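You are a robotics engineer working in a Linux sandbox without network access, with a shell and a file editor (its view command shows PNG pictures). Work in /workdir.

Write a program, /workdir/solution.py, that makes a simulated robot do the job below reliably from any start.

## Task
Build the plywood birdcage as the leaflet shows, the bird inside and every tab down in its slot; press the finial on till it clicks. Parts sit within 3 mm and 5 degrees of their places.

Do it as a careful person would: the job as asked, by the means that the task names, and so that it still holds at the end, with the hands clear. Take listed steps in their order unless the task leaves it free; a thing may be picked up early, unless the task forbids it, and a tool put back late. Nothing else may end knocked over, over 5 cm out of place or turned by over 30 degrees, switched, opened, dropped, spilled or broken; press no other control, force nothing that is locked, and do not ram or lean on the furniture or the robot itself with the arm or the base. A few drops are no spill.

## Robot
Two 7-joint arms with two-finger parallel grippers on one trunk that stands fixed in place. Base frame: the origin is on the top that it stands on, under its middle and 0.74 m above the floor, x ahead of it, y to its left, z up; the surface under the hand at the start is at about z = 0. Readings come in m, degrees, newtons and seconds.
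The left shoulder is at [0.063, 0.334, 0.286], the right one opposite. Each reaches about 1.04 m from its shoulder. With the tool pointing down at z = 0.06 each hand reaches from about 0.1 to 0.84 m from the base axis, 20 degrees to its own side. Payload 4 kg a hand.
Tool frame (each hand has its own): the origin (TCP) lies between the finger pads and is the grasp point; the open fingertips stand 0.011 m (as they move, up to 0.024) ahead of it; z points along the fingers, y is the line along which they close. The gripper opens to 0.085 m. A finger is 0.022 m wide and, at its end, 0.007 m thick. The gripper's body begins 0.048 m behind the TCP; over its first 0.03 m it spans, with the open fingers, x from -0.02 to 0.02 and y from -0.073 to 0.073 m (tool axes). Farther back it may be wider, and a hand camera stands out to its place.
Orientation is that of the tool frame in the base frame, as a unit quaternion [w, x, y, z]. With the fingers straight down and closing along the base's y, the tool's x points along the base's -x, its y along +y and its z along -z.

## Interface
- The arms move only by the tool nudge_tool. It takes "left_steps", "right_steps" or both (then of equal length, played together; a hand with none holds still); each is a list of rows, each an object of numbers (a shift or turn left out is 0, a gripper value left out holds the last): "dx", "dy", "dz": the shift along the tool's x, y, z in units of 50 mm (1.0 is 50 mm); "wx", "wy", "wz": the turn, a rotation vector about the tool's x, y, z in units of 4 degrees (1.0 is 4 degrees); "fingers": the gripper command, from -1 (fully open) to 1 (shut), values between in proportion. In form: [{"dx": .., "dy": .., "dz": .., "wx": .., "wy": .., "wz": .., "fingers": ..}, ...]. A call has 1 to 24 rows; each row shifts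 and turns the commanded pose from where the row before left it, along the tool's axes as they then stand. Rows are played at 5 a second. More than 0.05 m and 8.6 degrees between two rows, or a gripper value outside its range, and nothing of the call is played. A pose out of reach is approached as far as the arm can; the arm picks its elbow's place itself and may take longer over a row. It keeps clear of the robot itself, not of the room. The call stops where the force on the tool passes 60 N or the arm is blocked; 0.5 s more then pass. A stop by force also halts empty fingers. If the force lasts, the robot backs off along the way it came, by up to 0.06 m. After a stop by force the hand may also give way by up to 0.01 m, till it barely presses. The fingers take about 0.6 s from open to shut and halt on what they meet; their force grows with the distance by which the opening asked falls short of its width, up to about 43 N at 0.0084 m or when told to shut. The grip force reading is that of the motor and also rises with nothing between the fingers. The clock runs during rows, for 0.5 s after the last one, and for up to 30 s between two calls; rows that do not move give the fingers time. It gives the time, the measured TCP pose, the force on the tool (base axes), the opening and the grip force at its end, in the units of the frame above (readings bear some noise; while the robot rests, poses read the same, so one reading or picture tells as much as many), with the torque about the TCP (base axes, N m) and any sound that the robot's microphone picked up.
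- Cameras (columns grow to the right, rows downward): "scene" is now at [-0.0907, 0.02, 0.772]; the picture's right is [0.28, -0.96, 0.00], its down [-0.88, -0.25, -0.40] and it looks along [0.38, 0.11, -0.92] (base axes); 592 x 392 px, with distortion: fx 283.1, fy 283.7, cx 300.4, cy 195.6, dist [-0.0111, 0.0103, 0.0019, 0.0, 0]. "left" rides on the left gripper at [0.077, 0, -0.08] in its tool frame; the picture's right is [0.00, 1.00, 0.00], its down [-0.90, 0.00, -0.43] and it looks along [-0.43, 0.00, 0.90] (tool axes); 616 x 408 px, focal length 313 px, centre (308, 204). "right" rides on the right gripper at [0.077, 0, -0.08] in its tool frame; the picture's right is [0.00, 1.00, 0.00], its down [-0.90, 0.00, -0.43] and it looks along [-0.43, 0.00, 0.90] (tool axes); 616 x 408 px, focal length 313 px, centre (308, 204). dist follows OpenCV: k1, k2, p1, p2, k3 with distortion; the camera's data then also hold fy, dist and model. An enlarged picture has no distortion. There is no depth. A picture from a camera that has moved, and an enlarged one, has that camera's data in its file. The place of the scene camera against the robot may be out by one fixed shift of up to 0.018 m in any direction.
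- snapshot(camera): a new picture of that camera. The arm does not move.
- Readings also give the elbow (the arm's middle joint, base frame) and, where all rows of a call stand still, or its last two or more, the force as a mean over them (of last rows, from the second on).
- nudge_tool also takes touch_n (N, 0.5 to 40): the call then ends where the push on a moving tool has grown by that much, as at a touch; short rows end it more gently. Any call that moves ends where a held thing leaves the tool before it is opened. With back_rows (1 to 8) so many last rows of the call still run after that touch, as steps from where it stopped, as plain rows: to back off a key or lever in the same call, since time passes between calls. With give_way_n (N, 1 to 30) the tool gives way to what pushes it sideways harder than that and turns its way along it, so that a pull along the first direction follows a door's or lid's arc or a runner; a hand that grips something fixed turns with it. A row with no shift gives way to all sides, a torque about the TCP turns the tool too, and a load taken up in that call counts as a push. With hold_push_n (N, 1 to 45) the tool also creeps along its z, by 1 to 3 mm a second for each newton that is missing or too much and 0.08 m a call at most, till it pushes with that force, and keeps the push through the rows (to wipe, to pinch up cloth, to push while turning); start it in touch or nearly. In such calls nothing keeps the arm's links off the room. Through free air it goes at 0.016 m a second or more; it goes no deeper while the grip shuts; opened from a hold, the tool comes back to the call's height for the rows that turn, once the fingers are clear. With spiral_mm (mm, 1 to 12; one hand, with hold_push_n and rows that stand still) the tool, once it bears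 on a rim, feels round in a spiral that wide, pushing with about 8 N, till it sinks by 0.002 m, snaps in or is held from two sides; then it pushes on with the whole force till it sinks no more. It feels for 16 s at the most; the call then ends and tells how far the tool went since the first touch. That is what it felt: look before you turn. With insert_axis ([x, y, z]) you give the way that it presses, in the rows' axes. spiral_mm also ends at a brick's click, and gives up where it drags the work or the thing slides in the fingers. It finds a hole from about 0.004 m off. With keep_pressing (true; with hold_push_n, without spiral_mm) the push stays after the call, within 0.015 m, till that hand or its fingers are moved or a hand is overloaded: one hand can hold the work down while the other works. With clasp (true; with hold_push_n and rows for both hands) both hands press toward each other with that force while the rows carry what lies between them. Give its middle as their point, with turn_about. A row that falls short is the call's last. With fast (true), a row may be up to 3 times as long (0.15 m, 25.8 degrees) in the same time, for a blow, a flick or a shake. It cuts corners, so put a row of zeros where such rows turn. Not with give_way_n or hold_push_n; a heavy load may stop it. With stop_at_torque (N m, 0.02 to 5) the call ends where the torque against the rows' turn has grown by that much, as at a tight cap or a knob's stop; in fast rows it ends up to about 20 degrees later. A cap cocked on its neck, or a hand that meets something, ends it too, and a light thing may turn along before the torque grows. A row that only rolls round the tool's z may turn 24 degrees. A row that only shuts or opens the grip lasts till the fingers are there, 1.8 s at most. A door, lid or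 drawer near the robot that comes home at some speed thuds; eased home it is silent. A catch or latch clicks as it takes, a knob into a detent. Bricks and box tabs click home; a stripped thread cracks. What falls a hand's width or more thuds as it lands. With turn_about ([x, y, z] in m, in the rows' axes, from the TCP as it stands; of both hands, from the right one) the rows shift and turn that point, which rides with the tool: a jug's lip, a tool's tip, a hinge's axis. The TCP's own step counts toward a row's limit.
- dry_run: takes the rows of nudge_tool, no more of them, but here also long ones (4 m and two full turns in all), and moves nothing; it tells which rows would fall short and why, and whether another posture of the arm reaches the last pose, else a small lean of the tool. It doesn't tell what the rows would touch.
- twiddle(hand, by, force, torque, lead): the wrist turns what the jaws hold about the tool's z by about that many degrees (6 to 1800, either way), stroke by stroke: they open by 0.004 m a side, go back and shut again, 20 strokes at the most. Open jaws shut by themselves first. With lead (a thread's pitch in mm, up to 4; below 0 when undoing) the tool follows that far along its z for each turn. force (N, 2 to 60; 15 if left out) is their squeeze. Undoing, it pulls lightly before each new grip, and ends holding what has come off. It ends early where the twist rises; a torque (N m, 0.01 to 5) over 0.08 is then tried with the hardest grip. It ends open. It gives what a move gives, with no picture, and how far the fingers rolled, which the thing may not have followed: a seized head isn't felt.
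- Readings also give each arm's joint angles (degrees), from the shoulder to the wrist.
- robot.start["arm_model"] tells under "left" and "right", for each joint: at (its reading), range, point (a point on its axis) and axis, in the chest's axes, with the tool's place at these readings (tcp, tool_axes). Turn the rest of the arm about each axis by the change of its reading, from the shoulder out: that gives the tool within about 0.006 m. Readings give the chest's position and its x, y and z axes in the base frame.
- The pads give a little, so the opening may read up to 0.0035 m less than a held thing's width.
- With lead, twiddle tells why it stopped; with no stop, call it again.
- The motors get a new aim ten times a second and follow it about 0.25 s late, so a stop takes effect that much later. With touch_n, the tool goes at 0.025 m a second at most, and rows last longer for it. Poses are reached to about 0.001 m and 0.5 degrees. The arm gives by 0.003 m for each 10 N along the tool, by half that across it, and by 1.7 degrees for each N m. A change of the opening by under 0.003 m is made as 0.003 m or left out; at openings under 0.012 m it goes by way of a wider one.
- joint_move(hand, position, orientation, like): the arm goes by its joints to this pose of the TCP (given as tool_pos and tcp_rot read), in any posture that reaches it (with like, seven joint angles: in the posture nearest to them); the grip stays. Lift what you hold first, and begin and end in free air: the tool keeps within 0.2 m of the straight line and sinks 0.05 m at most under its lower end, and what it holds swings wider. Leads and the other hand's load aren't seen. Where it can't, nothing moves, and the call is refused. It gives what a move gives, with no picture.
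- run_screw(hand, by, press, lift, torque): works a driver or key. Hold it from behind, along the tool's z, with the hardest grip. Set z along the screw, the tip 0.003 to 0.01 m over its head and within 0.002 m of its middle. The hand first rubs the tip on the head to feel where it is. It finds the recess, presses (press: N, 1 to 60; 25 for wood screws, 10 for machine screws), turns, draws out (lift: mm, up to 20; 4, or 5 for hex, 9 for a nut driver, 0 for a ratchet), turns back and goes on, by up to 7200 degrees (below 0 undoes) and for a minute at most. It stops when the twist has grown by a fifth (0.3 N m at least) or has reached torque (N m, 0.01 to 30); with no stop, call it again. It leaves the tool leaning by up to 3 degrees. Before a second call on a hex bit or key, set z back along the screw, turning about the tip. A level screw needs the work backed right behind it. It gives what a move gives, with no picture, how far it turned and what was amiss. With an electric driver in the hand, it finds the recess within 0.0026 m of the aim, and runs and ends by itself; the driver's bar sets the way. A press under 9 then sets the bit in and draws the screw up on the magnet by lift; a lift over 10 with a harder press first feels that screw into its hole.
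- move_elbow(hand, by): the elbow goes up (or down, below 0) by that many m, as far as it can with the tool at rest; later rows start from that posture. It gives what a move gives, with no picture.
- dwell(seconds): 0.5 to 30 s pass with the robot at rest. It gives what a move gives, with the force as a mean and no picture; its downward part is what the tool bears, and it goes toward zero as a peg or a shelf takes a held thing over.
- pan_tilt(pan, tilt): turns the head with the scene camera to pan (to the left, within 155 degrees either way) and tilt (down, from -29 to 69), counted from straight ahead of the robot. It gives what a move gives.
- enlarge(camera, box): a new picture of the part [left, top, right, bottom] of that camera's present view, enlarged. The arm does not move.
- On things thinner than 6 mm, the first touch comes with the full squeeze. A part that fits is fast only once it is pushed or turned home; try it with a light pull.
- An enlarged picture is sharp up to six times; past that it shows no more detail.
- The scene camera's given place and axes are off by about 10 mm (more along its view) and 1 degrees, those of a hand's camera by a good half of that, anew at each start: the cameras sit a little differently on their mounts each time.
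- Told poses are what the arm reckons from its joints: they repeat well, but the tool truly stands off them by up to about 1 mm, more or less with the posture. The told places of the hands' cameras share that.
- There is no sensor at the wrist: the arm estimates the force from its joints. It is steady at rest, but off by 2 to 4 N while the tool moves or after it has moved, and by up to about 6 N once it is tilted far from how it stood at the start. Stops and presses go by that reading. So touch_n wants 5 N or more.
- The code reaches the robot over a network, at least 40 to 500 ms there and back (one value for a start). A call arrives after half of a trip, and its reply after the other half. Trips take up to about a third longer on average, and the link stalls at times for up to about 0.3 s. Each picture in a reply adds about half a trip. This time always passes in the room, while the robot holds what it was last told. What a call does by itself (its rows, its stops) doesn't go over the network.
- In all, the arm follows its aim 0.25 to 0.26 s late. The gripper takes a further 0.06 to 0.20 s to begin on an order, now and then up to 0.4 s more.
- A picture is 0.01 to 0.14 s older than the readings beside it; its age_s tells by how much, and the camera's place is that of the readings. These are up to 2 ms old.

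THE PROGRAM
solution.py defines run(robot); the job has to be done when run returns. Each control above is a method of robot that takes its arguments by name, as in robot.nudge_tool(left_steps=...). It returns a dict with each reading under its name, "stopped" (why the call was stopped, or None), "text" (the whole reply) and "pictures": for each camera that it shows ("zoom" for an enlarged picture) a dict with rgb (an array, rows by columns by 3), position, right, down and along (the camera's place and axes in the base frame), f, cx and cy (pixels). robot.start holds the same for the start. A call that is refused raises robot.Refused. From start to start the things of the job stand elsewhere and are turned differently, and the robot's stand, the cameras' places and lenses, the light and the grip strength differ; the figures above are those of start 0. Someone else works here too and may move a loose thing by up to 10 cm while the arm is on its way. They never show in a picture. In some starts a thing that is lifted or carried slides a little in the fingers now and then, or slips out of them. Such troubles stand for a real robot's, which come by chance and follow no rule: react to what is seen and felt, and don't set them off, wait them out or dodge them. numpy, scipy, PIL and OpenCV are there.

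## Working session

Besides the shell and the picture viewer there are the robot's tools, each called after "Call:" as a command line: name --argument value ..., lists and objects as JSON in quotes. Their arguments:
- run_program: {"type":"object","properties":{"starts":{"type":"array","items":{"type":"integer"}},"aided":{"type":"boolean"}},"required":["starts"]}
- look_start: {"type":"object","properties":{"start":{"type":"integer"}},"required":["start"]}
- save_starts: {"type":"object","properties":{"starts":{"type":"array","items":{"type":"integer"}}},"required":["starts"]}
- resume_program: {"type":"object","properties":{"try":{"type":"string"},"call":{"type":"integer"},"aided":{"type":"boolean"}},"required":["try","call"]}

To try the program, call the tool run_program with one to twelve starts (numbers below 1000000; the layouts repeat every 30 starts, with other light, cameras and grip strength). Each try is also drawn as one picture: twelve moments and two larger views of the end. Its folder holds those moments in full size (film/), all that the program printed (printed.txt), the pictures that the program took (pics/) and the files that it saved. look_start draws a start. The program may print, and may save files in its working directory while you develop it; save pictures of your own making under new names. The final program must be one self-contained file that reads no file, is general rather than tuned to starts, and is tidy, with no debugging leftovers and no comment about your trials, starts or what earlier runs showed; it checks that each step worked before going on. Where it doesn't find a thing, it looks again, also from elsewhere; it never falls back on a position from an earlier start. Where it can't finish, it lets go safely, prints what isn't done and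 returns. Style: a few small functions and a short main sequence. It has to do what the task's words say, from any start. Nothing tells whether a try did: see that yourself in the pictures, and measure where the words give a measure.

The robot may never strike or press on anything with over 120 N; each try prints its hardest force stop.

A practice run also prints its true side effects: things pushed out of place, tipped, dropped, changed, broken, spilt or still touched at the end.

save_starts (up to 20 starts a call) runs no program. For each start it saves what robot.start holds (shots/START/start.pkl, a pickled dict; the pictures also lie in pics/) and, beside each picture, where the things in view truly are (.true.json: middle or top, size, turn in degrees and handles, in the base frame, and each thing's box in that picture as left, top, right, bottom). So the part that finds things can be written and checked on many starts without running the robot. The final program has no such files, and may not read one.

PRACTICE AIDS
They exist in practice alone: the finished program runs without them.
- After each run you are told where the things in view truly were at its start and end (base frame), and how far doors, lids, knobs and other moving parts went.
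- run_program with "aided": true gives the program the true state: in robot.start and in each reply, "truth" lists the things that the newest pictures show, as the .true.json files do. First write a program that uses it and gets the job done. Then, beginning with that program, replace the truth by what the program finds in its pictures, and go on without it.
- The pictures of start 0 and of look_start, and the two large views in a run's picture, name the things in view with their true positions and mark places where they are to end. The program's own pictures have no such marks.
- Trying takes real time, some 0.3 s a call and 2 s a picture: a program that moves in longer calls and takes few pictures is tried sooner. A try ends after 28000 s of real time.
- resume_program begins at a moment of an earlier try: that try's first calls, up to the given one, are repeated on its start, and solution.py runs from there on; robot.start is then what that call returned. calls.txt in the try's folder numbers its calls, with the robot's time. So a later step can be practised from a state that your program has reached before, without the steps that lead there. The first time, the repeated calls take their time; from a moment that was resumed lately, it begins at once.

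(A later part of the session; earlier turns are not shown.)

```bash
cd /workdir; cat dev/lg.sh; grep -v "^ *[0-9]* *[0-9]* *\(scan\|fit \)" runs/048_start21/log.txt | sed -n '/TWIST/,$p' | cut -c1-230 | grep -v "^ *[0-9]* *[0-9]* *\(scan\|fit\)" | head -150
```

```text
#!/bin/bash
# lg.sh RUNDIR FROM TO [pattern to drop]
awk -v a=$2 -v b=$3 '$1>=a && $1<=b' $1/log.txt | grep -vE "${4:-scan (plinth|stand|board)|settle (left|right)|check_grip|SAVED|changed \[}" | sed -e 's/  */ /g; s/\([[ ]\)-\?0\.00\b/\10/g' | cut -c1-210
 97   228  DRILL TWIST
 97   228  SAVED job 1 at call 97
101   240  plan job door right k3 seat [265.52 0.81 18.61 -0.00 0.02 85.04] on plinth  calls 0
101   240  pick door
107   259    best stand [0.88 0.88] moved 4.9 [231.01 205.08 -0.00 -0.03 0.08 -107.84]
109   263    best stand [0.88] moved 0.9 [230.12 205.07 0.16 -0.07 0.12 -107.71]
109   263    best door [0.99] moved 0.2 [144.25 232.56 18.36 -0.10 0.40 -107.75]
110   266    grasp door
113   272      = gap 0.0041 inhand [-0.91 -0.00 0.22 -0.00 0.01 -0.00] J [71, 38, -18, 90, 20, 43, 154] TRUE door-est [-0.40 0.63 -0.86] yaw -108.0 tilt 0 calls 3
113   272  insert door
115   280    carry at [266.00 4.60 260.90 -179.94 12.11 85.20]  calls 2
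116   280    best plinth [0.84 0.84] moved 1.3 [308.64 -3.10 -0.01 0.00 0.00 -94.92]
118   291    lower 7 [6.06 5.12 13.44 -0.14 -0.06 -0.37] [0.1, -0.5, 2.1] TRUE door-est [-1.10 1.07 -0.43] yaw 85.0 tilt 0  calls 1
120   292    best plinth [0.97] moved 0.8 [308.25 -3.63 0.37 0.01 -0.00 -94.91]
120   292    measure_plate inhand [-0.92 -0.27 0.17 -0.11 0.01 0.04] J [73, 32, 16, 102, -4, 58, 29] TRUE door-est [-0.15 0.79 0.02] yaw 85.0 tilt 0 {'afresh': False} calls 4
123   297    settle (0, 0)[-0.46 0.29 0.41 -0.19 -0.24 0.18]  calls 2
124   300    lower 7 [0.03 1.06 0.33 0.20 0.02 0.14] [1.6, -0.2, 2.9] TRUE door-est [-0.49 0.90 -0.69] yaw 85.0 tilt 0  calls 1
126   303    let_go TRUE door-est [-1.40 1.03 -0.36] yaw 85.0 tilt 0  calls 2
128   304  best plinth [0.80] moved 0.9 [307.54 -3.05 0.43 0.00 0.01 -94.83]
128   304  sits_right TrueTRUE door-est [-0.69 0.52 -0.43] yaw 85.0 tilt 0  calls 2
128   304  SAVED job 2 at call 128
133   319  plan job side right k0 seat [304.01 -44.90 18.42 -0.01 0.00 175.17] on plinth  calls 0
133   319  pick side
138   335    best stand [0.86 0.86] moved 0.5 [230.48 205.30 0.29 0.03 0.02 -107.88]
140   339    best stand [0.95] moved 1.2 [230.34 205.96 1.24 0.09 0.02 -107.69]
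140   339    best side [1.00] moved 0.1 [201.67 215.14 19.19 0.14 -0.01 -107.80]
143   344    grasp side
146   349      = gap 0.0041 inhand [0.55 -0.00 0.21 -0.00 -0.19 0.00] J [68, 44, -14, 75, 11, 62, -11] TRUE side-est [-0.87 -1.29 -1.39] yaw -108.0 tilt 0 calls 3
146   349  insert side
148   354    ! nudge_tool heard: thud [[-0.5, 1.3, 0.6]] []
148   354    DRILL DROP side [247.31 97.88 172.59 -0.07 -0.05 -142.30]
148   354    TROUBLE drill
148   354  regroup
155   371    best board [0.78 0.78] moved 2.4 [332.43 -176.61 -0.03 -0.00 -0.00 -83.09]
155   371    best stand [0.77 0.77] moved 3.9 [229.93 202.07 -0.18 0.00 0.01 -107.68]
155   371    best plinth [0.76 0.76] moved 0.9 [307.34 -3.86 -0.17 0.00 0.00 -94.19]
155   371  search side
156   371    changes [[0.28, 0.07], [0.28, 0.02], [0.25, 0.11], [0.23, 0.06], [0.31, 0.11], [0.33, 0.06]] TRUE side-est [32.93 -27.06 -163.69] yaw 149.0 tilt 60
157   371    changes [[0.16, 0.23], [0.28, 0.05], [0.13, 0.19], [0.31, 0.01], [0.19, 0.27], [0.27, 0.1]] TRUE side-est [32.93 -27.06 -163.69] yaw 149.0 tilt 60
159   382    best side [0.19 0.16 0.16 0.15] moved 0.0 [279.94 70.02 -27.00 -0.07 -0.05 -142.66]
162   398    best side [0.00 0.00 0.00 0.00] moved 0.0 [279.94 20.02 -27.00 -0.07 -0.05 -142.66]
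164   409    best side [0.00 0.00 0.00 0.00] moved 0.0 [249.94 110.02 -27.00 -0.07 -0.05 -142.66]
166   422    best side [0.00 0.00 0.00 0.00] moved 0.0 [247.01 97.08 172.69 -0.07 -0.05 -142.66]
170   443    best side [0.00 0.00 0.00 0.00] moved 0.0 [303.94 -44.88 18.42 -0.07 -0.05 -142.66]
173   463    best side [0.00 0.00 0.00 0.00] moved 0.0 [201.60 215.10 19.19 -0.07 -0.05 -142.66]
175   476    best side [0.00 0.00 0.00 0.00] moved 0.0 [159.94 230.02 -27.00 -0.07 -0.05 -142.66]
177   488    best side [0.18 0.15 0.13 0.00] moved 0.0 [279.94 50.02 -27.00 -0.07 -0.05 -142.66]
179   500    best side [0.35 0.33 0.31 0.30] moved 0.0 [279.94 70.02 -27.00 -0.07 -0.05 -142.66]
182   534    best side [0.54 0.39 0.39 0.37] moved 0.0 [279.94 20.02 -27.00 -0.07 -0.05 -142.66]
184   568    best side [0.39 0.34 0.30 0.28] moved 0.0 [249.94 110.02 -27.00 -0.07 -0.05 -142.66]
186   600    best side [0.52 0.48 0.46 0.42] moved 0.0 [247.01 97.08 172.69 -0.07 -0.05 -142.66]
190   643    best side [0.27 0.25 0.24 0.24] moved 0.0 [303.94 -44.88 18.42 -0.07 -0.05 -142.66]
193   679    best side [0.37 0.26 0.24 0.22] moved 0.0 [201.60 215.10 19.19 -0.07 -0.05 -142.66]
195   707    best side [0.38 0.38 0.35 0.35] moved 0.0 [159.94 230.02 -27.00 -0.07 -0.05 -142.66]
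198   738    best side [0.37 0.35 0.32 0.30] moved 0.0 [279.94 50.02 -27.00 -0.07 -0.05 -142.66]
200   772    best side [0.36 0.33 0.33 0.33] moved 0.0 [279.94 70.02 -27.00 -0.07 -0.05 -142.66]
203   798    best side [0.34 0.33 0.30 0.29] moved 0.0 [279.94 20.02 -27.00 -0.07 -0.05 -142.66]
205   830    best side [0.39 0.38 0.31 0.30] moved 0.0 [249.94 110.02 -27.00 -0.07 -0.05 -142.66]
207   854    best side [0.52 0.49 0.49 0.41] moved 0.0 [247.01 97.08 172.69 -0.07 -0.05 -142.66]
213   896    best side [0.33 0.24 0.23 0.21] moved 0.0 [303.94 -44.88 18.42 -0.07 -0.05 -142.66]
218   935    best side [0.53 0.50 0.50 0.46] moved 0.0 [201.60 215.10 19.19 -0.07 -0.05 -142.66]
220   954    best side [0.42 0.36 0.22 0.21] moved 0.0 [159.94 230.02 -27.00 -0.07 -0.05 -142.66]
223   978    best side [0.32 0.31 0.31 0.28] moved 0.0 [279.94 50.02 -27.00 -0.07 -0.05 -142.66]
223   978    TROUBLE the side was not found
223   978  regroup
226  1013    best board [0.78 0.78] moved 2.4 [332.43 -176.61 -0.02 -0.00 -0.00 -83.10]
226  1013    best stand [0.65 0.63] moved 3.8 [229.73 202.17 -0.17 0.00 0.01 -107.73]
226  1013    best plinth [0.75 0.75] moved 0.9 [307.33 -3.85 -0.17 0.00 0.00 -94.19]
226  1013  repairs side
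228  1024    best plinth [0.56 0.56] moved 2.4 [305.30 -2.86 0.74 0.04 -0.01 -94.88]
230  1029    best plinth [0.48] moved 1.2 [306.54 -2.94 0.69 0.03 -0.08 -94.97]
230  1029    sits_right FalseTRUE bird-est [0.34 -0.28 6.80] yaw -79.0 tilt 0  calls 2
230  1029    = ['door', 'bird', 'door'] calls 4
233  1037  plan job door right k0 seat [144.56 233.30 19.10 -0.09 -0.02 72.31] on stand  calls 0
233  1037  pick door
237  1050    best plinth [0.70 0.70] moved 2.0 [307.77 -4.52 -0.01 -0.00 0.00 -94.84]
239  1053    best plinth [0.79] moved 1.0 [307.17 -3.69 -0.13 0.00 -0.00 -94.85]
239  1053    best door [0.70] moved 0.4 [265.31 -0.56 17.92 -2.00 -0.13 84.91]
240  1055    grasp door
243  1061      = gap 0.0041 inhand [0.03 -0.00 0.36 -0.00 0.21 -0.00] J [53, 23, -9, 113, 7, 43, -161] TRUE door-est [-0.50 0.60 -0.26] yaw 85.0 tilt 2 calls 3
243  1061  insert door
247  1079    carry at [144.60 233.00 259.60 -179.93 0.09 -107.57]  calls 4
248  1079    best stand [0.38 0.37] moved 0.0 [230.34 205.96 0.00 0.00 0.00 -107.69]
248  1079    TROUBLE the stand is not where it was
248  1079  regroup
255  1101    best board [0.78 0.78] moved 2.4 [332.43 -176.61 -0.03 -0.00 -0.00 -83.10]
255  1101    best stand [0.64 0.63] moved 3.8 [229.70 202.19 -0.17 0.00 0.01 -107.72]
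255  1101    best plinth [0.23 0.09] moved 0.0 [307.17 -3.69 0.00 0.00 0.00 -94.85]
255  1101  insert door
258  1121    ! nudge_tool heard: thud [[1.9, -0.6, -0.1]] []
259  1124    carry at [142.60 232.40 261.30 179.98 0.16 -107.50]  calls 4
260  1124    best stand [0.62 0.62] moved 1.3 [229.87 204.79 0.39 -0.01 0.05 -107.70]
262  1135    lower 7 [6.55 6.01 29.23 -0.01 0.25 0.20] [0.5, -0.1, 2.4] TRUE door-est [-0.44 0.69 0.36] yaw 72.0 tilt 0  calls 1
264  1137    best stand [0.58] moved 1.1 [230.90 204.39 0.27 -0.00 -0.00 -107.79]
264  1137    measure_plate inhand [0.03 -0.13 16.09 0.01 0.21 -0.09] J [75, 43, -12, 74, 9, 63, 164] TRUE door-est [-1.02 0.60 15.29] yaw 72.0 tilt 0 {'afresh': False} calls 4
267  1141    settle (0, 0)[0.02 0.08 -0.36 -0.01 0.20 -0.10]  calls 2
268  1143    lower 7 [0.43 0.10 13.94 -0.01 0.20 -0.10] [0.6, 0.3, 2.5] TRUE door-est [-1.27 0.53 15.79] yaw 72.0 tilt 0  calls 1
269  1145    lower 12 [0.49 0.23 13.94 -0.01 0.20 -0.10] [0.5, 0.0, 2.9] TRUE door-est [-1.17 0.43 15.79] yaw 72.0 tilt 0  calls 1
272  1152    lower 7 [5.88 5.77 13.54 -0.08 0.11 -0.10] [1.1, 0.4, 2.6] TRUE door-est [-1.47 -0.34 16.19] yaw 72.0 tilt 0  calls 1
274  1154    best stand [0.57] moved 0.9 [230.36 205.14 0.41 -0.00 0.00 -107.64]
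274  1154    measure_plate inhand [0.03 -0.14 16.13 -0.05 0.21 -0.10] J [74, 43, -14, 74, 10, 63, 164] TRUE door-est [-0.68 -0.19 16.33] yaw 72.0 tilt 0 {'afresh': False} calls 4
276  1157    settle (0, 0)[-0.16 -0.07 0.16 0.07 0.05 -0.24]  calls 1
277  1159    lower 7 [0.38 0.20 13.56 0.07 0.05 -0.24] [0.8, -0.1, 2.0] TRUE door-est [-0.57 0.15 16.03] yaw 72.0 tilt 0  calls 1
278  1160    lower 12 [0.41 0.42 13.56 0.07 0.05 -0.24] [0.8, 0.2, 2.5] TRUE door-est [-0.37 0.05 16.03] yaw 72.0 tilt 0  calls 1
281  1168    lower 7 [6.06 6.10 13.16 0.07 0.05 -0.24] [0.4, 0.6, 3.2] TRUE door-est [-0.67 -0.05 16.43] yaw 72.0 tilt 0  calls 1
281  1168    regrip door
284  1171      TROUBLE the door has fallen over
284  1171    TROUBLE the door has fallen over
284  1171  regroup
291  1192    best board [0.78 0.78] moved 2.4 [332.44 -176.61 -0.03 -0.00 -0.00 -83.10]
291  1192    best stand [0.58 0.58] moved 3.1 [229.54 202.17 -0.06 0.00 0.01 -107.78]
291  1192    best plinth [0.24 0.08] moved 0.0 [307.17 -3.69 0.00 0.00 0.00 -94.85]
291  1192  search door
292  1192    changes [[0.11, 0.24], [0.06, 0.23], [0.08, 0.28], [0.11, 0.19], [0.14, 0.28], [0.16, 0.23]] TRUE door-est [-29.69 -8.95 -37.41] yaw 55.0 tilt 92
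293  1192    changes [[0.11, 0.24], [0.06, 0.23], [0.08, 0.28], [0.11, 0.19], [0.14, 0.28], [0.16, 0.23]] TRUE door-est [-29.69 -8.95 -37.41] yaw 55.0 tilt 92
296  1204    best door [0.42 0.28 0.20 0.00] moved 0.0 [110.00 240.00 -27.00 0.00 -0.00 72.36]
298  1218    best door [0.00 0.00 0.00 0.00] moved 0.0 [60.00 230.00 -27.00 0.00 -0.00 72.36]
304  1234    TROUBLE the left hand fell short
304  1234  regroup
308  1245    best board [0.78 0.78] moved 2.4 [332.44 -176.61 -0.02 -0.00 -0.00 -83.09]
308  1245    best stand [0.57 0.56] moved 3.2 [229.43 202.09 -0.07 0.00 0.01 -107.74]
308  1245    best plinth [0.26 0.08] moved 0.0 [307.17 -3.69 0.00 0.00 0.00 -94.85]
308  1245  search door
309  1245    changes [[0.1, 0.25], [0.1, 0.2], [0.05, 0.24], [0.1, 0.3], [0.15, 0.25], [0.15, 0.2]] TRUE door-est [31.00 -49.00 21.00] yaw 55.0 tilt 92
310  1245    changes [[0.1, 0.25], [0.1, 0.2], [0.05, 0.24], [0.1, 0.3], [0.15, 0.25], [0.15, 0.2]] TRUE door-est [31.00 -49.00 21.00] yaw 55.0 tilt 92
313  1259    best door [0.71 0.71 0.46 0.33] moved 85.7 [145.92 207.46 31.58 -87.31 0.77 55.70]
319  1278    TROUBLE the left hand fell short
319  1278  regroup
327  1292    best board [0.78 0.78] moved 2.4 [332.44 -176.61 -0.02 -0.00 -0.00 -83.10]
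327  1292    best stand [0.60 0.60] moved 3.1 [229.63 202.15 -0.10 0.00 0.01 -107.70]
327  1292    best plinth [0.26 0.09] moved 0.0 [307.17 -3.69 0.00 0.00 0.00 -94.85]
327  1292  search door
328  1292    changes [[0.1, 0.24], [0.13, 0.2], [0.13, 0.28], [0.07, 0.2], [0.07, 0.28], [0.16, 0.24]] TRUE door-est [-0.28 -0.12 2.45] yaw 55.0 tilt 92
329  1292    changes [[0.1, 0.24], [0.13, 0.2], [0.13, 0.28], [0.07, 0.2], [0.07, 0.28], [0.16, 0.24]] TRUE door-est [-0.28 -0.12 2.45] yaw 55.0 tilt 92
332  1306    best door [0.43 0.35 0.33 0.29] moved 0.0 [134.64 216.34 13.03 -87.31 0.77 55.70]
334  1318    best door [0.83 0.83 0.83 0.83] moved 44.2 [144.63 206.06 38.86 -91.46 -1.87 54.44]
340  1333    TROUBLE the left hand fell short
340  1333  regroup
345  1345    best board [0.78 0.78] moved 2.4 [332.44 -176.61 -0.03 -0.00 -0.00 -83.10]
345  1345    best stand [0.59 0.59] moved 3.1 [229.55 202.10 -0.11 0.00 0.01 -107.73]
345  1345    best plinth [0.26 0.08] moved 0.0 [307.17 -3.69 0.00 0.00 0.00 -94.85]
345  1345  search door
346  1345    changes [[0.1, 0.24], [0.13, 0.2], [0.13, 0.28], [0.07, 0.2], [0.07, 0.28], [0.16, 0.24]] TRUE door-est [0.50 0.50 -1.79] yaw 55.0 tilt 92
347  1345    changes [[0.1, 0.24], [0.13, 0.2], [0.13, 0.28], [0.07, 0.2], [0.07, 0.28], [0.16, 0.24]] TRUE door-est [0.50 0.50 -1.79] yaw 55.0 tilt 92
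350  1358    best door [0.43 0.35 0.34 0.34] moved 0.0 [134.14 215.55 16.07 -91.46 -1.87 54.44]
352  1371    best door [0.71 0.54 0.38 0.26] moved 40.5 [144.46 206.13 33.98 -88.81 -1.80 54.59]
358  1389    TROUBLE the left hand fell short
358  1389  regroup
363  1401    best board [0.78 0.78] moved 2.4 [332.43 -176.61 -0.03 -0.00 -0.00 -83.09]
363  1401    best stand [0.60 0.59] moved 3.1 [229.62 202.09 -0.11 0.00 0.01 -107.72]
```

View /workdir/runs/048_start21/film.png

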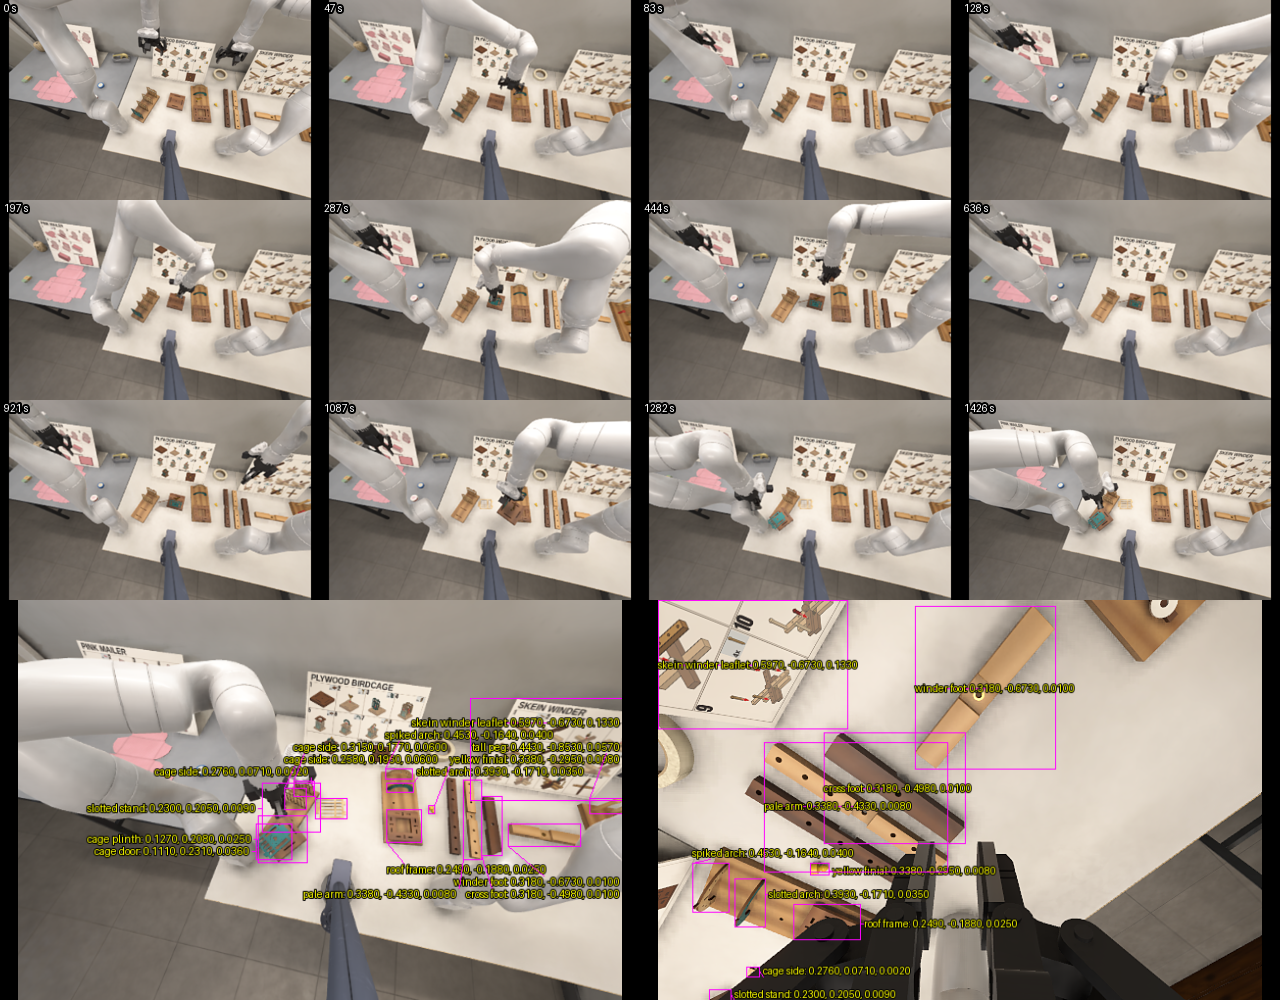

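```bash
cd /workdir; f() { sed -n '/DRILL/,$p' runs/048_start$1/log.txt | grep -vE "^ *[0-9]+ +[0-9]+ +(scan|fit |settle|SAVED|carry|grasp|measure_|best (board|stand))" | sed -e 's/  */ /g; s/\([[ ]\)-\?0\.00\b/\10/g' | cut -c1-170; }; f 15 | grep -vE "lower|let_go|insert|pick" | head -120
```

```text
 74 168 DRILL DROP bird [375.39 -35.49 201.54 -0.03 0.17 -112.59]
 74 168 TROUBLE drill
 74 168 regroup
 80 178 best plinth [0.93 0.93] moved 0.4 [427.13 49.47 -0.12 0 0 -133.65]
 80 178 search bird
 81 178 changes [[0.42, -0.02], [0.47, -0.03]] TRUE bird-est [27.32 9.45 -210.84] yaw -67.0 tilt 68
 82 178 changes [[0.42, -0.02], [0.47, -0.03]] TRUE bird-est [27.32 9.45 -210.84] yaw -67.0 tilt 68
 85 191 best bird [0.89 0.88 0.88 0.88] moved 43.1 [382.96 -32.02 9.44 -66.69 10.82 -67.44]
 87 222 best bird [0.88 0.88 0.87 0.87] moved 4.6 [382.02 -33.34 5.09 -67.33 12.16 -67.07]
 87 222 plan job NONE calls 0
 87 222 plan raise bird left k11 seat [427.26 49.82 18.00 0 0 -43.67] on plinth calls 0
 94 250 best bird [0.76] moved 2.7 [382.50 -33.49 7.73 -67.98 11.13 -67.46]
 99 258 = gap 0.012 inhand [-1.08 0 -6.52 0 -0.14 0] J [32, 53, -20, 76, 8, 68, -75] TRUE bird-est [-1.78 -0.84 -1.34] yaw -71.0 tilt 67 calls 4
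102 263 best plinth [0.97] moved 1.3 [427.32 48.60 0.32 0.01 0 -133.58]
109 272 repairs bird
109 272 = [] calls 0
109 272 plan job bird right k0 seat [427.32 48.60 18.32 0.01 0 -133.58] on plinth calls 0
117 297 best plinth [0.97 0.97] moved 1.3 [427.66 49.88 0.14 0 0 -133.79]
119 300 best plinth [0.92] moved 0.4 [427.63 49.76 0.47 0 0 -133.70]
119 300 best bird [0.91] moved 0.2 [427.76 49.62 18.52 0.39 0.06 -45.22]
123 306 = gap 0.006 inhand [0.19 0 0.08 0 -0.11 0] J [33, 43, -21, 86, 17, 54, 76] TRUE bird-est [-0.33 -0.41 0.18] yaw -46.0 tilt 0 calls 3
125 310 best plinth [0.86 0.86] moved 0.5 [427.91 49.85 -0.44 0 0.01 -133.72]
129 318 best plinth [0.85] moved 0.5 [427.82 49.50 -0.02 0 0.01 -133.63]
140 331 best plinth [0.79] moved 1.0 [427.43 50.27 -0.51 0 0 -133.60]
140 331 sits_right TrueTRUE bird-est [0.78 -1.10 1.01] yaw -134.0 tilt 0 calls 2
143 340 plan job door right k0 seat [397.02 79.23 17.49 0 0 -133.60] on plinth calls 0
150 359 best door [0.84] moved 0.1 [230.18 231.24 19.00 0.15 0.06 -77.39]
155 367 = gap 0.0041 inhand [0.17 0 0.51 0 -0.16 0] J [64, 47, -19, 69, 15, 66, 19] TRUE door-est [0 -0.49 -1.00] yaw -78.0 tilt 0 calls 3
157 373 ! nudge_tool heard: thud [[-0.5, 1.6, -1.3]] []
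157 373 DRILL DROP door [375.37 97.30 172.10 0.10 0.05 -126.51]
157 373 TROUBLE drill
157 373 regroup
163 384 best plinth [0.82 0.82] moved 0.7 [427.97 49.84 -0.09 0 0 -133.49]
163 384 search door
164 384 changes [[0.38, 0.11], [0.42, 0.08], [0.33, 0.1], [0.37, 0.06], [0.43, 0.13], [0.35, 0.15]] TRUE door-est [13.81 1.58 -195.20] yaw -139.0 tilt 73
165 384 changes [[0.38, 0.11], [0.42, 0.08], [0.33, 0.1], [0.37, 0.06], [0.43, 0.13], [0.35, 0.15]] TRUE door-est [13.81 1.58 -195.20] yaw -139.0 tilt 73
167 394 best door [0.72 0.72 0.45 0] moved 41.9 [363.98 128.02 7.18 -71.94 0.82 -138.48]
169 407 best door [0.77 0.76 0.76 0.76] moved 2.1 [363.47 129.77 8.14 -71.83 0.80 -138.66]
169 407 plan job NONE calls 0
169 407 plan raise door right k2 seat [457.85 21.31 17.49 0 0 -133.60] on plinth calls 0
176 440 best door [0.57] moved 2.7 [361.93 129.94 5.91 -73.55 1.84 -138.84]
181 450 = gap 0.078 inhand [3.01 0 -6.08 0 -0.27 0] J [22, 52, -23, 86, -15, 47, 105] TRUE door-est [0.43 0.24 0.08] yaw -139.0 tilt 74 calls 4
184 462 best plinth [0.91] moved 1.7 [428.90 51.06 -0.29 0 0 -133.77]
190 471 repairs door
193 477 best plinth [0.80 0.80] moved 1.3 [428.76 49.84 -0.45 0.02 0 -133.83]
195 481 best plinth [0.79] moved 1.8 [427.06 50.15 -0.86 -0.05 -0.03 -133.48]
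195 481 sits_right FalseTRUE bird-est [0.04 -0.73 0.23] yaw -129.0 tilt 0 calls 2
195 481 = ['door', 'bird'] calls 5
198 490 plan job door right k0 seat [230.19 231.20 19.07 0.08 0.03 -77.43] on stand calls 0
202 503 best plinth [0.82 0.82] moved 1.7 [428.78 50.01 0.01 0.01 0 -133.78]
204 506 best plinth [0.91] moved 0.3 [428.55 50.17 -0.05 0.04 0.01 -133.75]
204 506 best door [0.67] moved 0.1 [458.91 21.14 18.04 0.08 0.05 -133.60]
208 514 = gap 0.0041 inhand [-0.47 0 -0.34 0 0.09 0] J [32, 40, -16, 83, 12, 58, -5] TRUE door-est [-0.24 -0.46 -0.44] yaw -134.0 tilt 0 calls 3
222 541 sits_right TrueTRUE door-est [-0.46 -1.13 -0.65] yaw -78.0 tilt 0 calls 2
224 546 best plinth [0.85 0.85] moved 0.9 [429.40 49.80 0.11 0.02 0 -134.09]
226 550 best plinth [0.79] moved 1.7 [427.92 50.38 -0.62 0 0.01 -133.87]
226 550 sits_right FalseTRUE bird-est [0.26 -0.92 0.03] yaw -129.0 tilt 0 calls 2
226 550 plan job bird right k0 seat [427.92 50.38 17.38 0 0.01 -133.87] on plinth calls 0
229 554 best plinth [0.88 0.88] moved 1.7 [429.42 49.53 0.12 0 0 -134.12]
231 557 best plinth [0.92] moved 1.1 [428.61 48.85 -0.05 0 0.01 -134.00]
231 557 best bird [0.87] moved 0.3 [428.70 48.82 18.99 0.25 -0.02 -129.25]
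235 564 = gap 0.006 inhand [0.77 0 0.31 0 -0.13 0] J [39, 42, -11, 85, 9, 54, -2] TRUE bird-est [0.16 -1.07 -0.59] yaw -129.0 tilt 0 calls 3
237 566 best plinth [0.85 0.85] moved 0.8 [429.08 48.17 -0.13 0 0.01 -133.91]
241 574 best plinth [0.84] moved 0.2 [429.13 48.37 -0.12 0 0.01 -133.91]
248 584 best plinth [0.80] moved 0.7 [429.10 48.77 -0.66 0.01 0 -133.93]
248 584 sits_right TrueTRUE bird-est [0.11 -0.61 1.16] yaw -134.0 tilt 0 calls 2
248 584 plan job door right k1 seat [398.85 77.91 17.33 -0.01 0 46.07] on plinth calls 0
254 601 best door [0.77] moved 0.2 [229.95 230.85 18.51 0.16 0.40 -77.72]
259 609 = gap 0.0041 inhand [-0.10 0 0.39 0 0.09 0] J [80, 46, 14, 70, -11, 65, -143] TRUE door-est [-0.28 -0.43 -0.91] yaw -78.0 tilt 0 calls 3
262 617 best plinth [0.82 0.82] moved 0.7 [429.79 48.81 0.21 -0.01 0 -134.21]
266 629 best plinth [0.84] moved 0.6 [429.23 48.70 0.03 0 0.01 -133.85]
275 643 best plinth [0.85] moved 0.1 [429.18 48.81 0.01 0 0.01 -133.88]
284 655 best plinth [0.81] moved 1.8 [430.34 47.42 -0.14 -0.02 0 -134.32]
284 655 sits_right TrueTRUE door-est [-1.31 1.25 0.13] yaw 46.0 tilt 0 calls 2
287 665 plan job side right k0 seat [401.00 17.36 17.86 0 0.02 -44.32] on plinth calls 0
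294 686 best side [0.74] moved 0.2 [289.21 244.07 18.59 0.30 0.10 -77.43]
298 694 = gap 0.0041 inhand [0.22 0 0.51 0 0.05 0] J [68, 50, -2, 61, 1, 69, 34] TRUE side-est [-0.13 -0.73 -0.89] yaw -77.0 tilt 0 calls 3
300 698 ! nudge_tool heard: thud [[-0.6, 0.6, 0.2]] []
300 698 DRILL DROP side [370.25 80.88 172.99 -0.10 0 -53.90]
300 698 TROUBLE drill
300 698 regroup
307 714 best plinth [0.82 0.82] moved 1.8 [429.40 48.92 -0.15 0 0.01 -133.98]
307 714 search side
308 714 changes [[0.27, 0.1], [0.27, 0.15], [0.27, 0.05], [0.22, 0.11], [0.32, 0.09], [0.32, 0.14]] TRUE side-est [-102.21 22.78 -201.89] yaw -166.0 tilt 92
309 714 changes [[0.24, 0.23], [0.27, 0.1], [0.26, 0.15], [0.27, 0.05], [0.42, 0.06], [0.25, 0.28]] TRUE side-est [-102.21 22.78 -201.89] yaw -166.0 tilt 92
311 724 best side [0.96 0.96 0.96 0.95] moved 56.6 [278.49 63.59 15.58 -91.98 -14.25 14.21]
313 739 best side [0.98 0.98 0.98 0.98] moved 0.8 [278.66 63.53 14.78 -91.82 -14.67 14.03]
313 739 plan job NONE calls 0
313 739 plan raise NONE calls 0
313 739 plan lay0 side right k19 seat [173.63 9.00 2.00 -90.00 0 -60.00] on None calls 0
320 779 best side [0.94] moved 1.3 [278.47 64.84 14.98 -91.91 -14.40 13.99]
325 788 = gap 0.078 inhand [-1.15 0 -0.54 0 -0.24 0] J [74, 51, -9, 83, 31, 66, 2] TRUE side-est [0.28 -1.82 -0.24] yaw -165.0 tilt 92 calls 4
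325 788 set_down side side
330 808 search side
334 819 changes [[0.21, 0.03], [0.17, 0.0], [0.24, 0.07], [0.17, 0.06], [0.26, 0.02], [0.22, -0.02]] TRUE side-est [0 -1.00 0] yaw 121.0 tilt 90
335 819 changes [[0.21, 0.03], [0.17, 0.0], [0.24, 0.23], [0.24, 0.07], [0.17, 0.06], [0.26, 0.02]] TRUE side-est [0 -1.00 0] yaw 121.0 tilt 90
339 828 best side [0.99 0.99 0.99 0.99] moved 12.1 [174.66 7.23 3.04 -89.99 -0.55 -59.12]
341 842 best side [0.97 0.97 0.97 0.97] moved 1.3 [174.95 7.70 1.86 -89.76 -0.16 -59.23]
341 842 plan job NONE calls 0
341 842 plan raise side left k2 seat [401.00 17.36 17.86 0 0.02 -44.32] on plinth calls 0
346 867 best side [0.99] moved 0.6 [174.57 7.49 2.32 -89.88 0.06 -59.18]
352 877 = gap 0.078 inhand [2.04 0 0.02 0 -0.11 0] J [13, 50, -17, 114, -33, 49, 151] TRUE side-est [-0.55 -0.03 -0.18] yaw 121.0 tilt 90 calls 5
356 891 best plinth [0.91] moved 1.4 [429.54 48.52 -0.39 0 0.01 -134.08]
361 899 repairs side
368 921 best plinth [0.81 0.81] moved 0.7 [430.11 48.88 0.33 0 0 -134.48]
370 924 best plinth [0.82] moved 0.4 [429.86 49.19 0.14 0.07 -0.01 -134.34]
370 924 sits_right TrueTRUE bird-est [-0.63 -1.06 0.36] yaw -134.0 tilt 0 calls 2
370 924 = []TRUE bird-est [-0.63 -1.06 0.36] yaw -134.0 tilt 0 calls 9
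373 932 best plinth [0.77 0.77] moved 0.2 [430.00 49.36 0.04 0.01 0.02 -134.09]
375 935 best plinth [0.72] moved 0.2 [430.14 49.47 -0.01 0.07 0.01 -134.38]
375 935 sits_right TrueTRUE side-est [-0.71 -0.50 0.02] yaw 136.0 tilt 0 calls 2
379 948 plan job side right k2 seat [459.50 79.51 18.00 0.01 -0.07 -44.38] on plinth calls 0
386 968 best side [0.69] moved 0.3 [347.12 256.85 18.48 -0.01 -0.14 -77.56]
390 975 = gap 0.0041 inhand [0.06 0 0.20 0 -0.19 0] J [53, 50, -15, 64, 4, 58, 38] TRUE side-est [0.35 -0.86 -0.57] yaw -78.0 tilt 1 calls 3
393 980 best plinth [0.80 0.80] moved 0.7 [429.70 49.32 0.49 0.01 0.01 -134.54]
395 989 DRILL DROP side [468.12 79.66 56.37 0.15 -0.11 -44.43]
396 990 TROUBLE drill
396 990 regroup
403 1006 best plinth [0.56 0.56] moved 0.5 [429.56 48.82 -0.14 0 0.01 -134.40]
403 1006 repairs side
```

```bash
cd /workdir; f() { sed -n '/DRILL/,$p' runs/048_start$1/log.txt | grep -vE "^ *[0-9]+ +[0-9]+ +(scan|fit |settle|SAVED|best (board|stand|plinth))" | sed -e 's/  */ /g; s/\([[ ]\)-\?0\.00\b/\10/g' | cut -c1-190; }; f 12 | head -110
```

```text
 80 189 DRILL DROP bird [204.22 57.51 203.72 -0.02 0.05 -44.20]
 80 189 TROUBLE drill
 80 189 regroup
 87 207 search bird
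 88 207 changes [[0.18, 0.04]] TRUE bird-est [-2.21 -18.40 -205.32] yaw -95.0 tilt 94
 89 207 changes [[0.18, 0.04]] TRUE bird-est [-2.21 -18.40 -205.32] yaw -95.0 tilt 94
 92 220 best bird [0.82 0.82 0.82 0.81] moved 62.0 [226.28 35.06 31.44 96.06 3.43 -95.60]
 95 255 best bird [0.76 0.75 0.74 0.74] moved 3.9 [225.09 35.33 27.79 89.06 7.81 -93.88]
 95 255 plan job NONE calls 0
 95 255 plan raise NONE calls 0
 95 255 plan lay0 bird left k8 seat [395.50 68.85 6.00 90.00 0 -90.00] on None calls 0
 95 255 pick bird
 99 279 best bird [0.74] moved 4.8 [229.65 36.01 29.17 94.63 -0.48 -95.12]
100 281 grasp bird
104 289 = gap 0.0119 inhand [-0.21 0 -2.67 0 -0.09 0] J [48, 32, -5, 118, -14, 41, -35] TRUE bird-est [-0.04 -0.87 0.63] yaw -95.0 tilt 94 calls 4
104 289 set_down bird bird
105 292 carry at [383.60 70.30 262.30 179.76 20.15 -0.04] calls 1
109 309 let_go TRUE bird-est [1.00 0 0] yaw -90.0 tilt 94 calls 2
109 309 search bird
112 317 changes [[0.35, 0.07]] TRUE bird-est [1.00 0 0] yaw -90.0 tilt 94
113 317 changes [[0.35, 0.07]] TRUE bird-est [1.00 0 0] yaw -90.0 tilt 94
116 325 best bird [0.96 0.93 0.92 0.92] moved 22.8 [395.48 68.91 4.11 90.87 0.13 -89.56]
118 357 best bird [0.99 0.99 0.98 0.98] moved 3.0 [395.83 68.81 7.12 93.44 -1.07 -89.72]
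118 357 plan job NONE calls 0
118 357 plan raise bird right k0 seat [214.03 48.47 18.00 0 0 -92.03] on plinth calls 0
118 357 pick bird
124 385 best bird [0.95] moved 0.9 [395.72 69.27 7.94 89.41 -0.93 -90.03]
125 387 grasp bird
129 395 = gap 0.0119 inhand [1.27 0 -1.06 0 -0.20 0] J [70, 51, -13, 114, 90, 58, -159] TRUE bird-est [-0.93 -1.21 0.59] yaw -89.0 tilt 94 calls 4
129 395 insert bird
130 398 ! nudge_tool heard: thud | stopped in row 8 (right hand): the held thing left the tool; the commanded pose is now the measured one [[-2.2, 0.3, -0.7]] []
130 398 TROUBLE a part slipped out of the right hand
130 398 regroup
136 411 search bird
137 411 changes [[0.29, 0.17]] TRUE bird-est [-53.85 90.42 -245.29] yaw -36.0 tilt 71
138 411 changes [[0.29, 0.17]] TRUE bird-est [-53.85 90.42 -245.29] yaw -36.0 tilt 71
140 422 best bird [0.30 0.26 0.23 0.21] moved 0.0 [315.27 166.89 16.76 93.71 -5.88 -94.82]
142 436 best bird [0 0 0 0] moved 0.0 [386.12 63.47 260.05 93.71 -5.88 -94.82]
144 447 best bird [0 0 0 0] moved 0.0 [238.52 46.20 45.26 93.71 -5.88 -94.82]
148 468 best bird [0 0 0 0] moved 0.0 [406.25 -145.50 41.58 93.71 -5.88 -94.82]
151 488 best bird [0.30 0.30 0.26 0.21] moved 0.0 [315.27 166.89 16.76 93.71 -5.88 -94.82]
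152 488 best bird [0.51 0.49 0.47 0.44] moved 0.0 [315.27 166.89 16.76 93.71 -5.88 -94.82]
155 534 best bird [0.27 0 0 0] moved 0.0 [386.12 63.47 260.05 93.71 -5.88 -94.82]
157 560 best bird [0.28 0.28 0.28 0.28] moved 0.0 [238.52 46.20 45.26 93.71 -5.88 -94.82]
162 603 best bird [0.32 0.32 0.30 0.29] moved 0.0 [406.25 -145.50 41.58 93.71 -5.88 -94.82]
165 643 best bird [0.46 0.45 0.42 0.41] moved 0.0 [315.27 166.89 16.76 93.71 -5.88 -94.82]
167 678 best bird [0.93 0.93 0.92 0.92] moved 29.6 [327.05 143.81 2.37 -2.23 -70.72 -34.00]
169 710 best bird [0.95 0.94 0.94 0.94] moved 0.8 [326.33 143.54 2.54 -0.83 -70.96 -35.21]
169 710 plan job NONE calls 0
169 710 plan raise NONE calls 0
169 710 plan lay0 NONE calls 0
169 710 plan lay1 NONE calls 0
169 710 plan lay2 bird left k7 seat [383.75 8.49 6.00 -90.00 0 30.00] on None calls 0
169 710 pick bird
174 739 best bird [0.67] moved 4.5 [326.51 141.63 6.63 -3.78 -71.44 -33.40]
175 741 grasp bird
176 744 TROUBLE the fingers did not get down to the bird
176 744 TROUBLE the fingers did not get down to the bird
176 744 regroup
182 757 search bird
183 757 changes [[0.3, 0.16]] TRUE bird-est [-0.32 -0.27 0.20] yaw -36.0 tilt 71
184 757 changes [[0.3, 0.16]] TRUE bird-est [-0.32 -0.27 0.20] yaw -36.0 tilt 71
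186 767 best bird [0.21 0.20 0.20 0] moved 0.0 [319.58 145.25 7.90 -0.12 -71.27 -36.87]
188 780 best bird [0.28 0.26 0.25 0.25] moved 0.0 [326.91 142.51 5.70 -0.12 -71.27 -36.87]
190 793 best bird [0.23 0 0 0] moved 0.0 [232.83 34.56 36.40 -0.12 -71.27 -36.87]
193 813 best bird [0 0 0 0] moved 0.0 [400.56 -157.14 32.72 -0.12 -71.27 -36.87]
196 834 best bird [0.40 0.29 0.24 0.24] moved 0.0 [319.58 145.25 7.90 -0.12 -71.27 -36.87]
197 834 best bird [0.49 0.47 0.45 0.43] moved 0.0 [319.58 145.25 7.90 -0.12 -71.27 -36.87]
199 877 best bird [0.54 0.52 0.48 0.45] moved 0.0 [326.91 142.51 5.70 -0.12 -71.27 -36.87]
201 910 best bird [0.29 0.27 0.27 0.27] moved 0.0 [232.83 34.56 36.40 -0.12 -71.27 -36.87]
204 951 best bird [0.32 0.31 0.31 0.30] moved 0.0 [400.56 -157.14 32.72 -0.12 -71.27 -36.87]
207 991 best bird [0.47 0.43 0.42 0.41] moved 0.0 [319.58 145.25 7.90 -0.12 -71.27 -36.87]
209 1026 best bird [0.88 0.88 0.87 0.87] moved 8.1 [326.35 143.85 3.68 -2.13 -70.71 -34.39]
211 1059 best bird [0.92 0.91 0.89 0.86] moved 1.1 [326.11 144.08 2.58 -0.40 -71.50 -35.73]
211 1059 plan job NONE calls 0
211 1059 plan raise NONE calls 0
211 1059 plan lay0 NONE calls 0
211 1059 plan lay1 NONE calls 0
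211 1059 plan lay2 bird left k7 seat [383.75 8.49 6.00 -90.00 0 30.00] on None calls 0
211 1059 pick bird
216 1088 best bird [0.68] moved 4.9 [326.26 141.55 6.72 -3.74 -71.47 -33.41]
217 1090 grasp bird
218 1092 TROUBLE the fingers did not get down to the bird
218 1092 TROUBLE the fingers did not get down to the bird
218 1092 regroup
224 1105 search bird
225 1105 changes [[0.3, 0.16]] TRUE bird-est [-0.09 -0.21 0.21] yaw -36.0 tilt 71
226 1105 changes [[0.3, 0.16]] TRUE bird-est [-0.09 -0.21 0.21] yaw -36.0 tilt 71
228 1116 best bird [0.26 0.24 0.24 0.23] moved 0.0 [319.66 145.34 7.90 -0.11 -71.26 -36.60]
230 1130 best bird [0.29 0.29 0.27 0.26] moved 0.0 [326.75 142.55 5.69 -0.11 -71.26 -36.60]
232 1144 best bird [0.25 0 0 0] moved 0.0 [232.90 34.66 36.40 -0.11 -71.26 -36.60]
235 1164 best bird [0 0 0 0] moved 0.0 [400.63 -157.05 32.72 -0.11 -71.26 -36.60]
239 1185 best bird [0.28 0.26 0.22 0.21] moved 0.0 [319.66 145.34 7.90 -0.11 -71.26 -36.60]
240 1185 best bird [0.55 0.50 0.43 0.42] moved 7.5 [326.34 143.70 4.86 32.35 62.05 177.87]
242 1228 best bird [0.72 0.68 0.60 0.57] moved 1.2 [325.34 143.13 5.07 49.81 49.46 -160.29]
242 1228 plan job NONE calls 0
242 1228 plan raise NONE calls 0
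242 1228 plan lay0 NONE calls 0
242 1228 plan lay1 NONE calls 0
242 1228 plan lay2 NONE calls 0
242 1228 plan lay3 NONE calls 0
242 1228 plan topple NONE calls 0
242 1228 plan job NONE calls 0
242 1228 plan raise NONE calls 0
242 1228 plan lay0 NONE calls 0
242 1228 plan lay1 NONE calls 0
242 1228 plan lay2 NONE calls 0
242 1228 plan lay3 NONE calls 0
242 1228 plan topple NONE calls 0
242 1228 regroup
```

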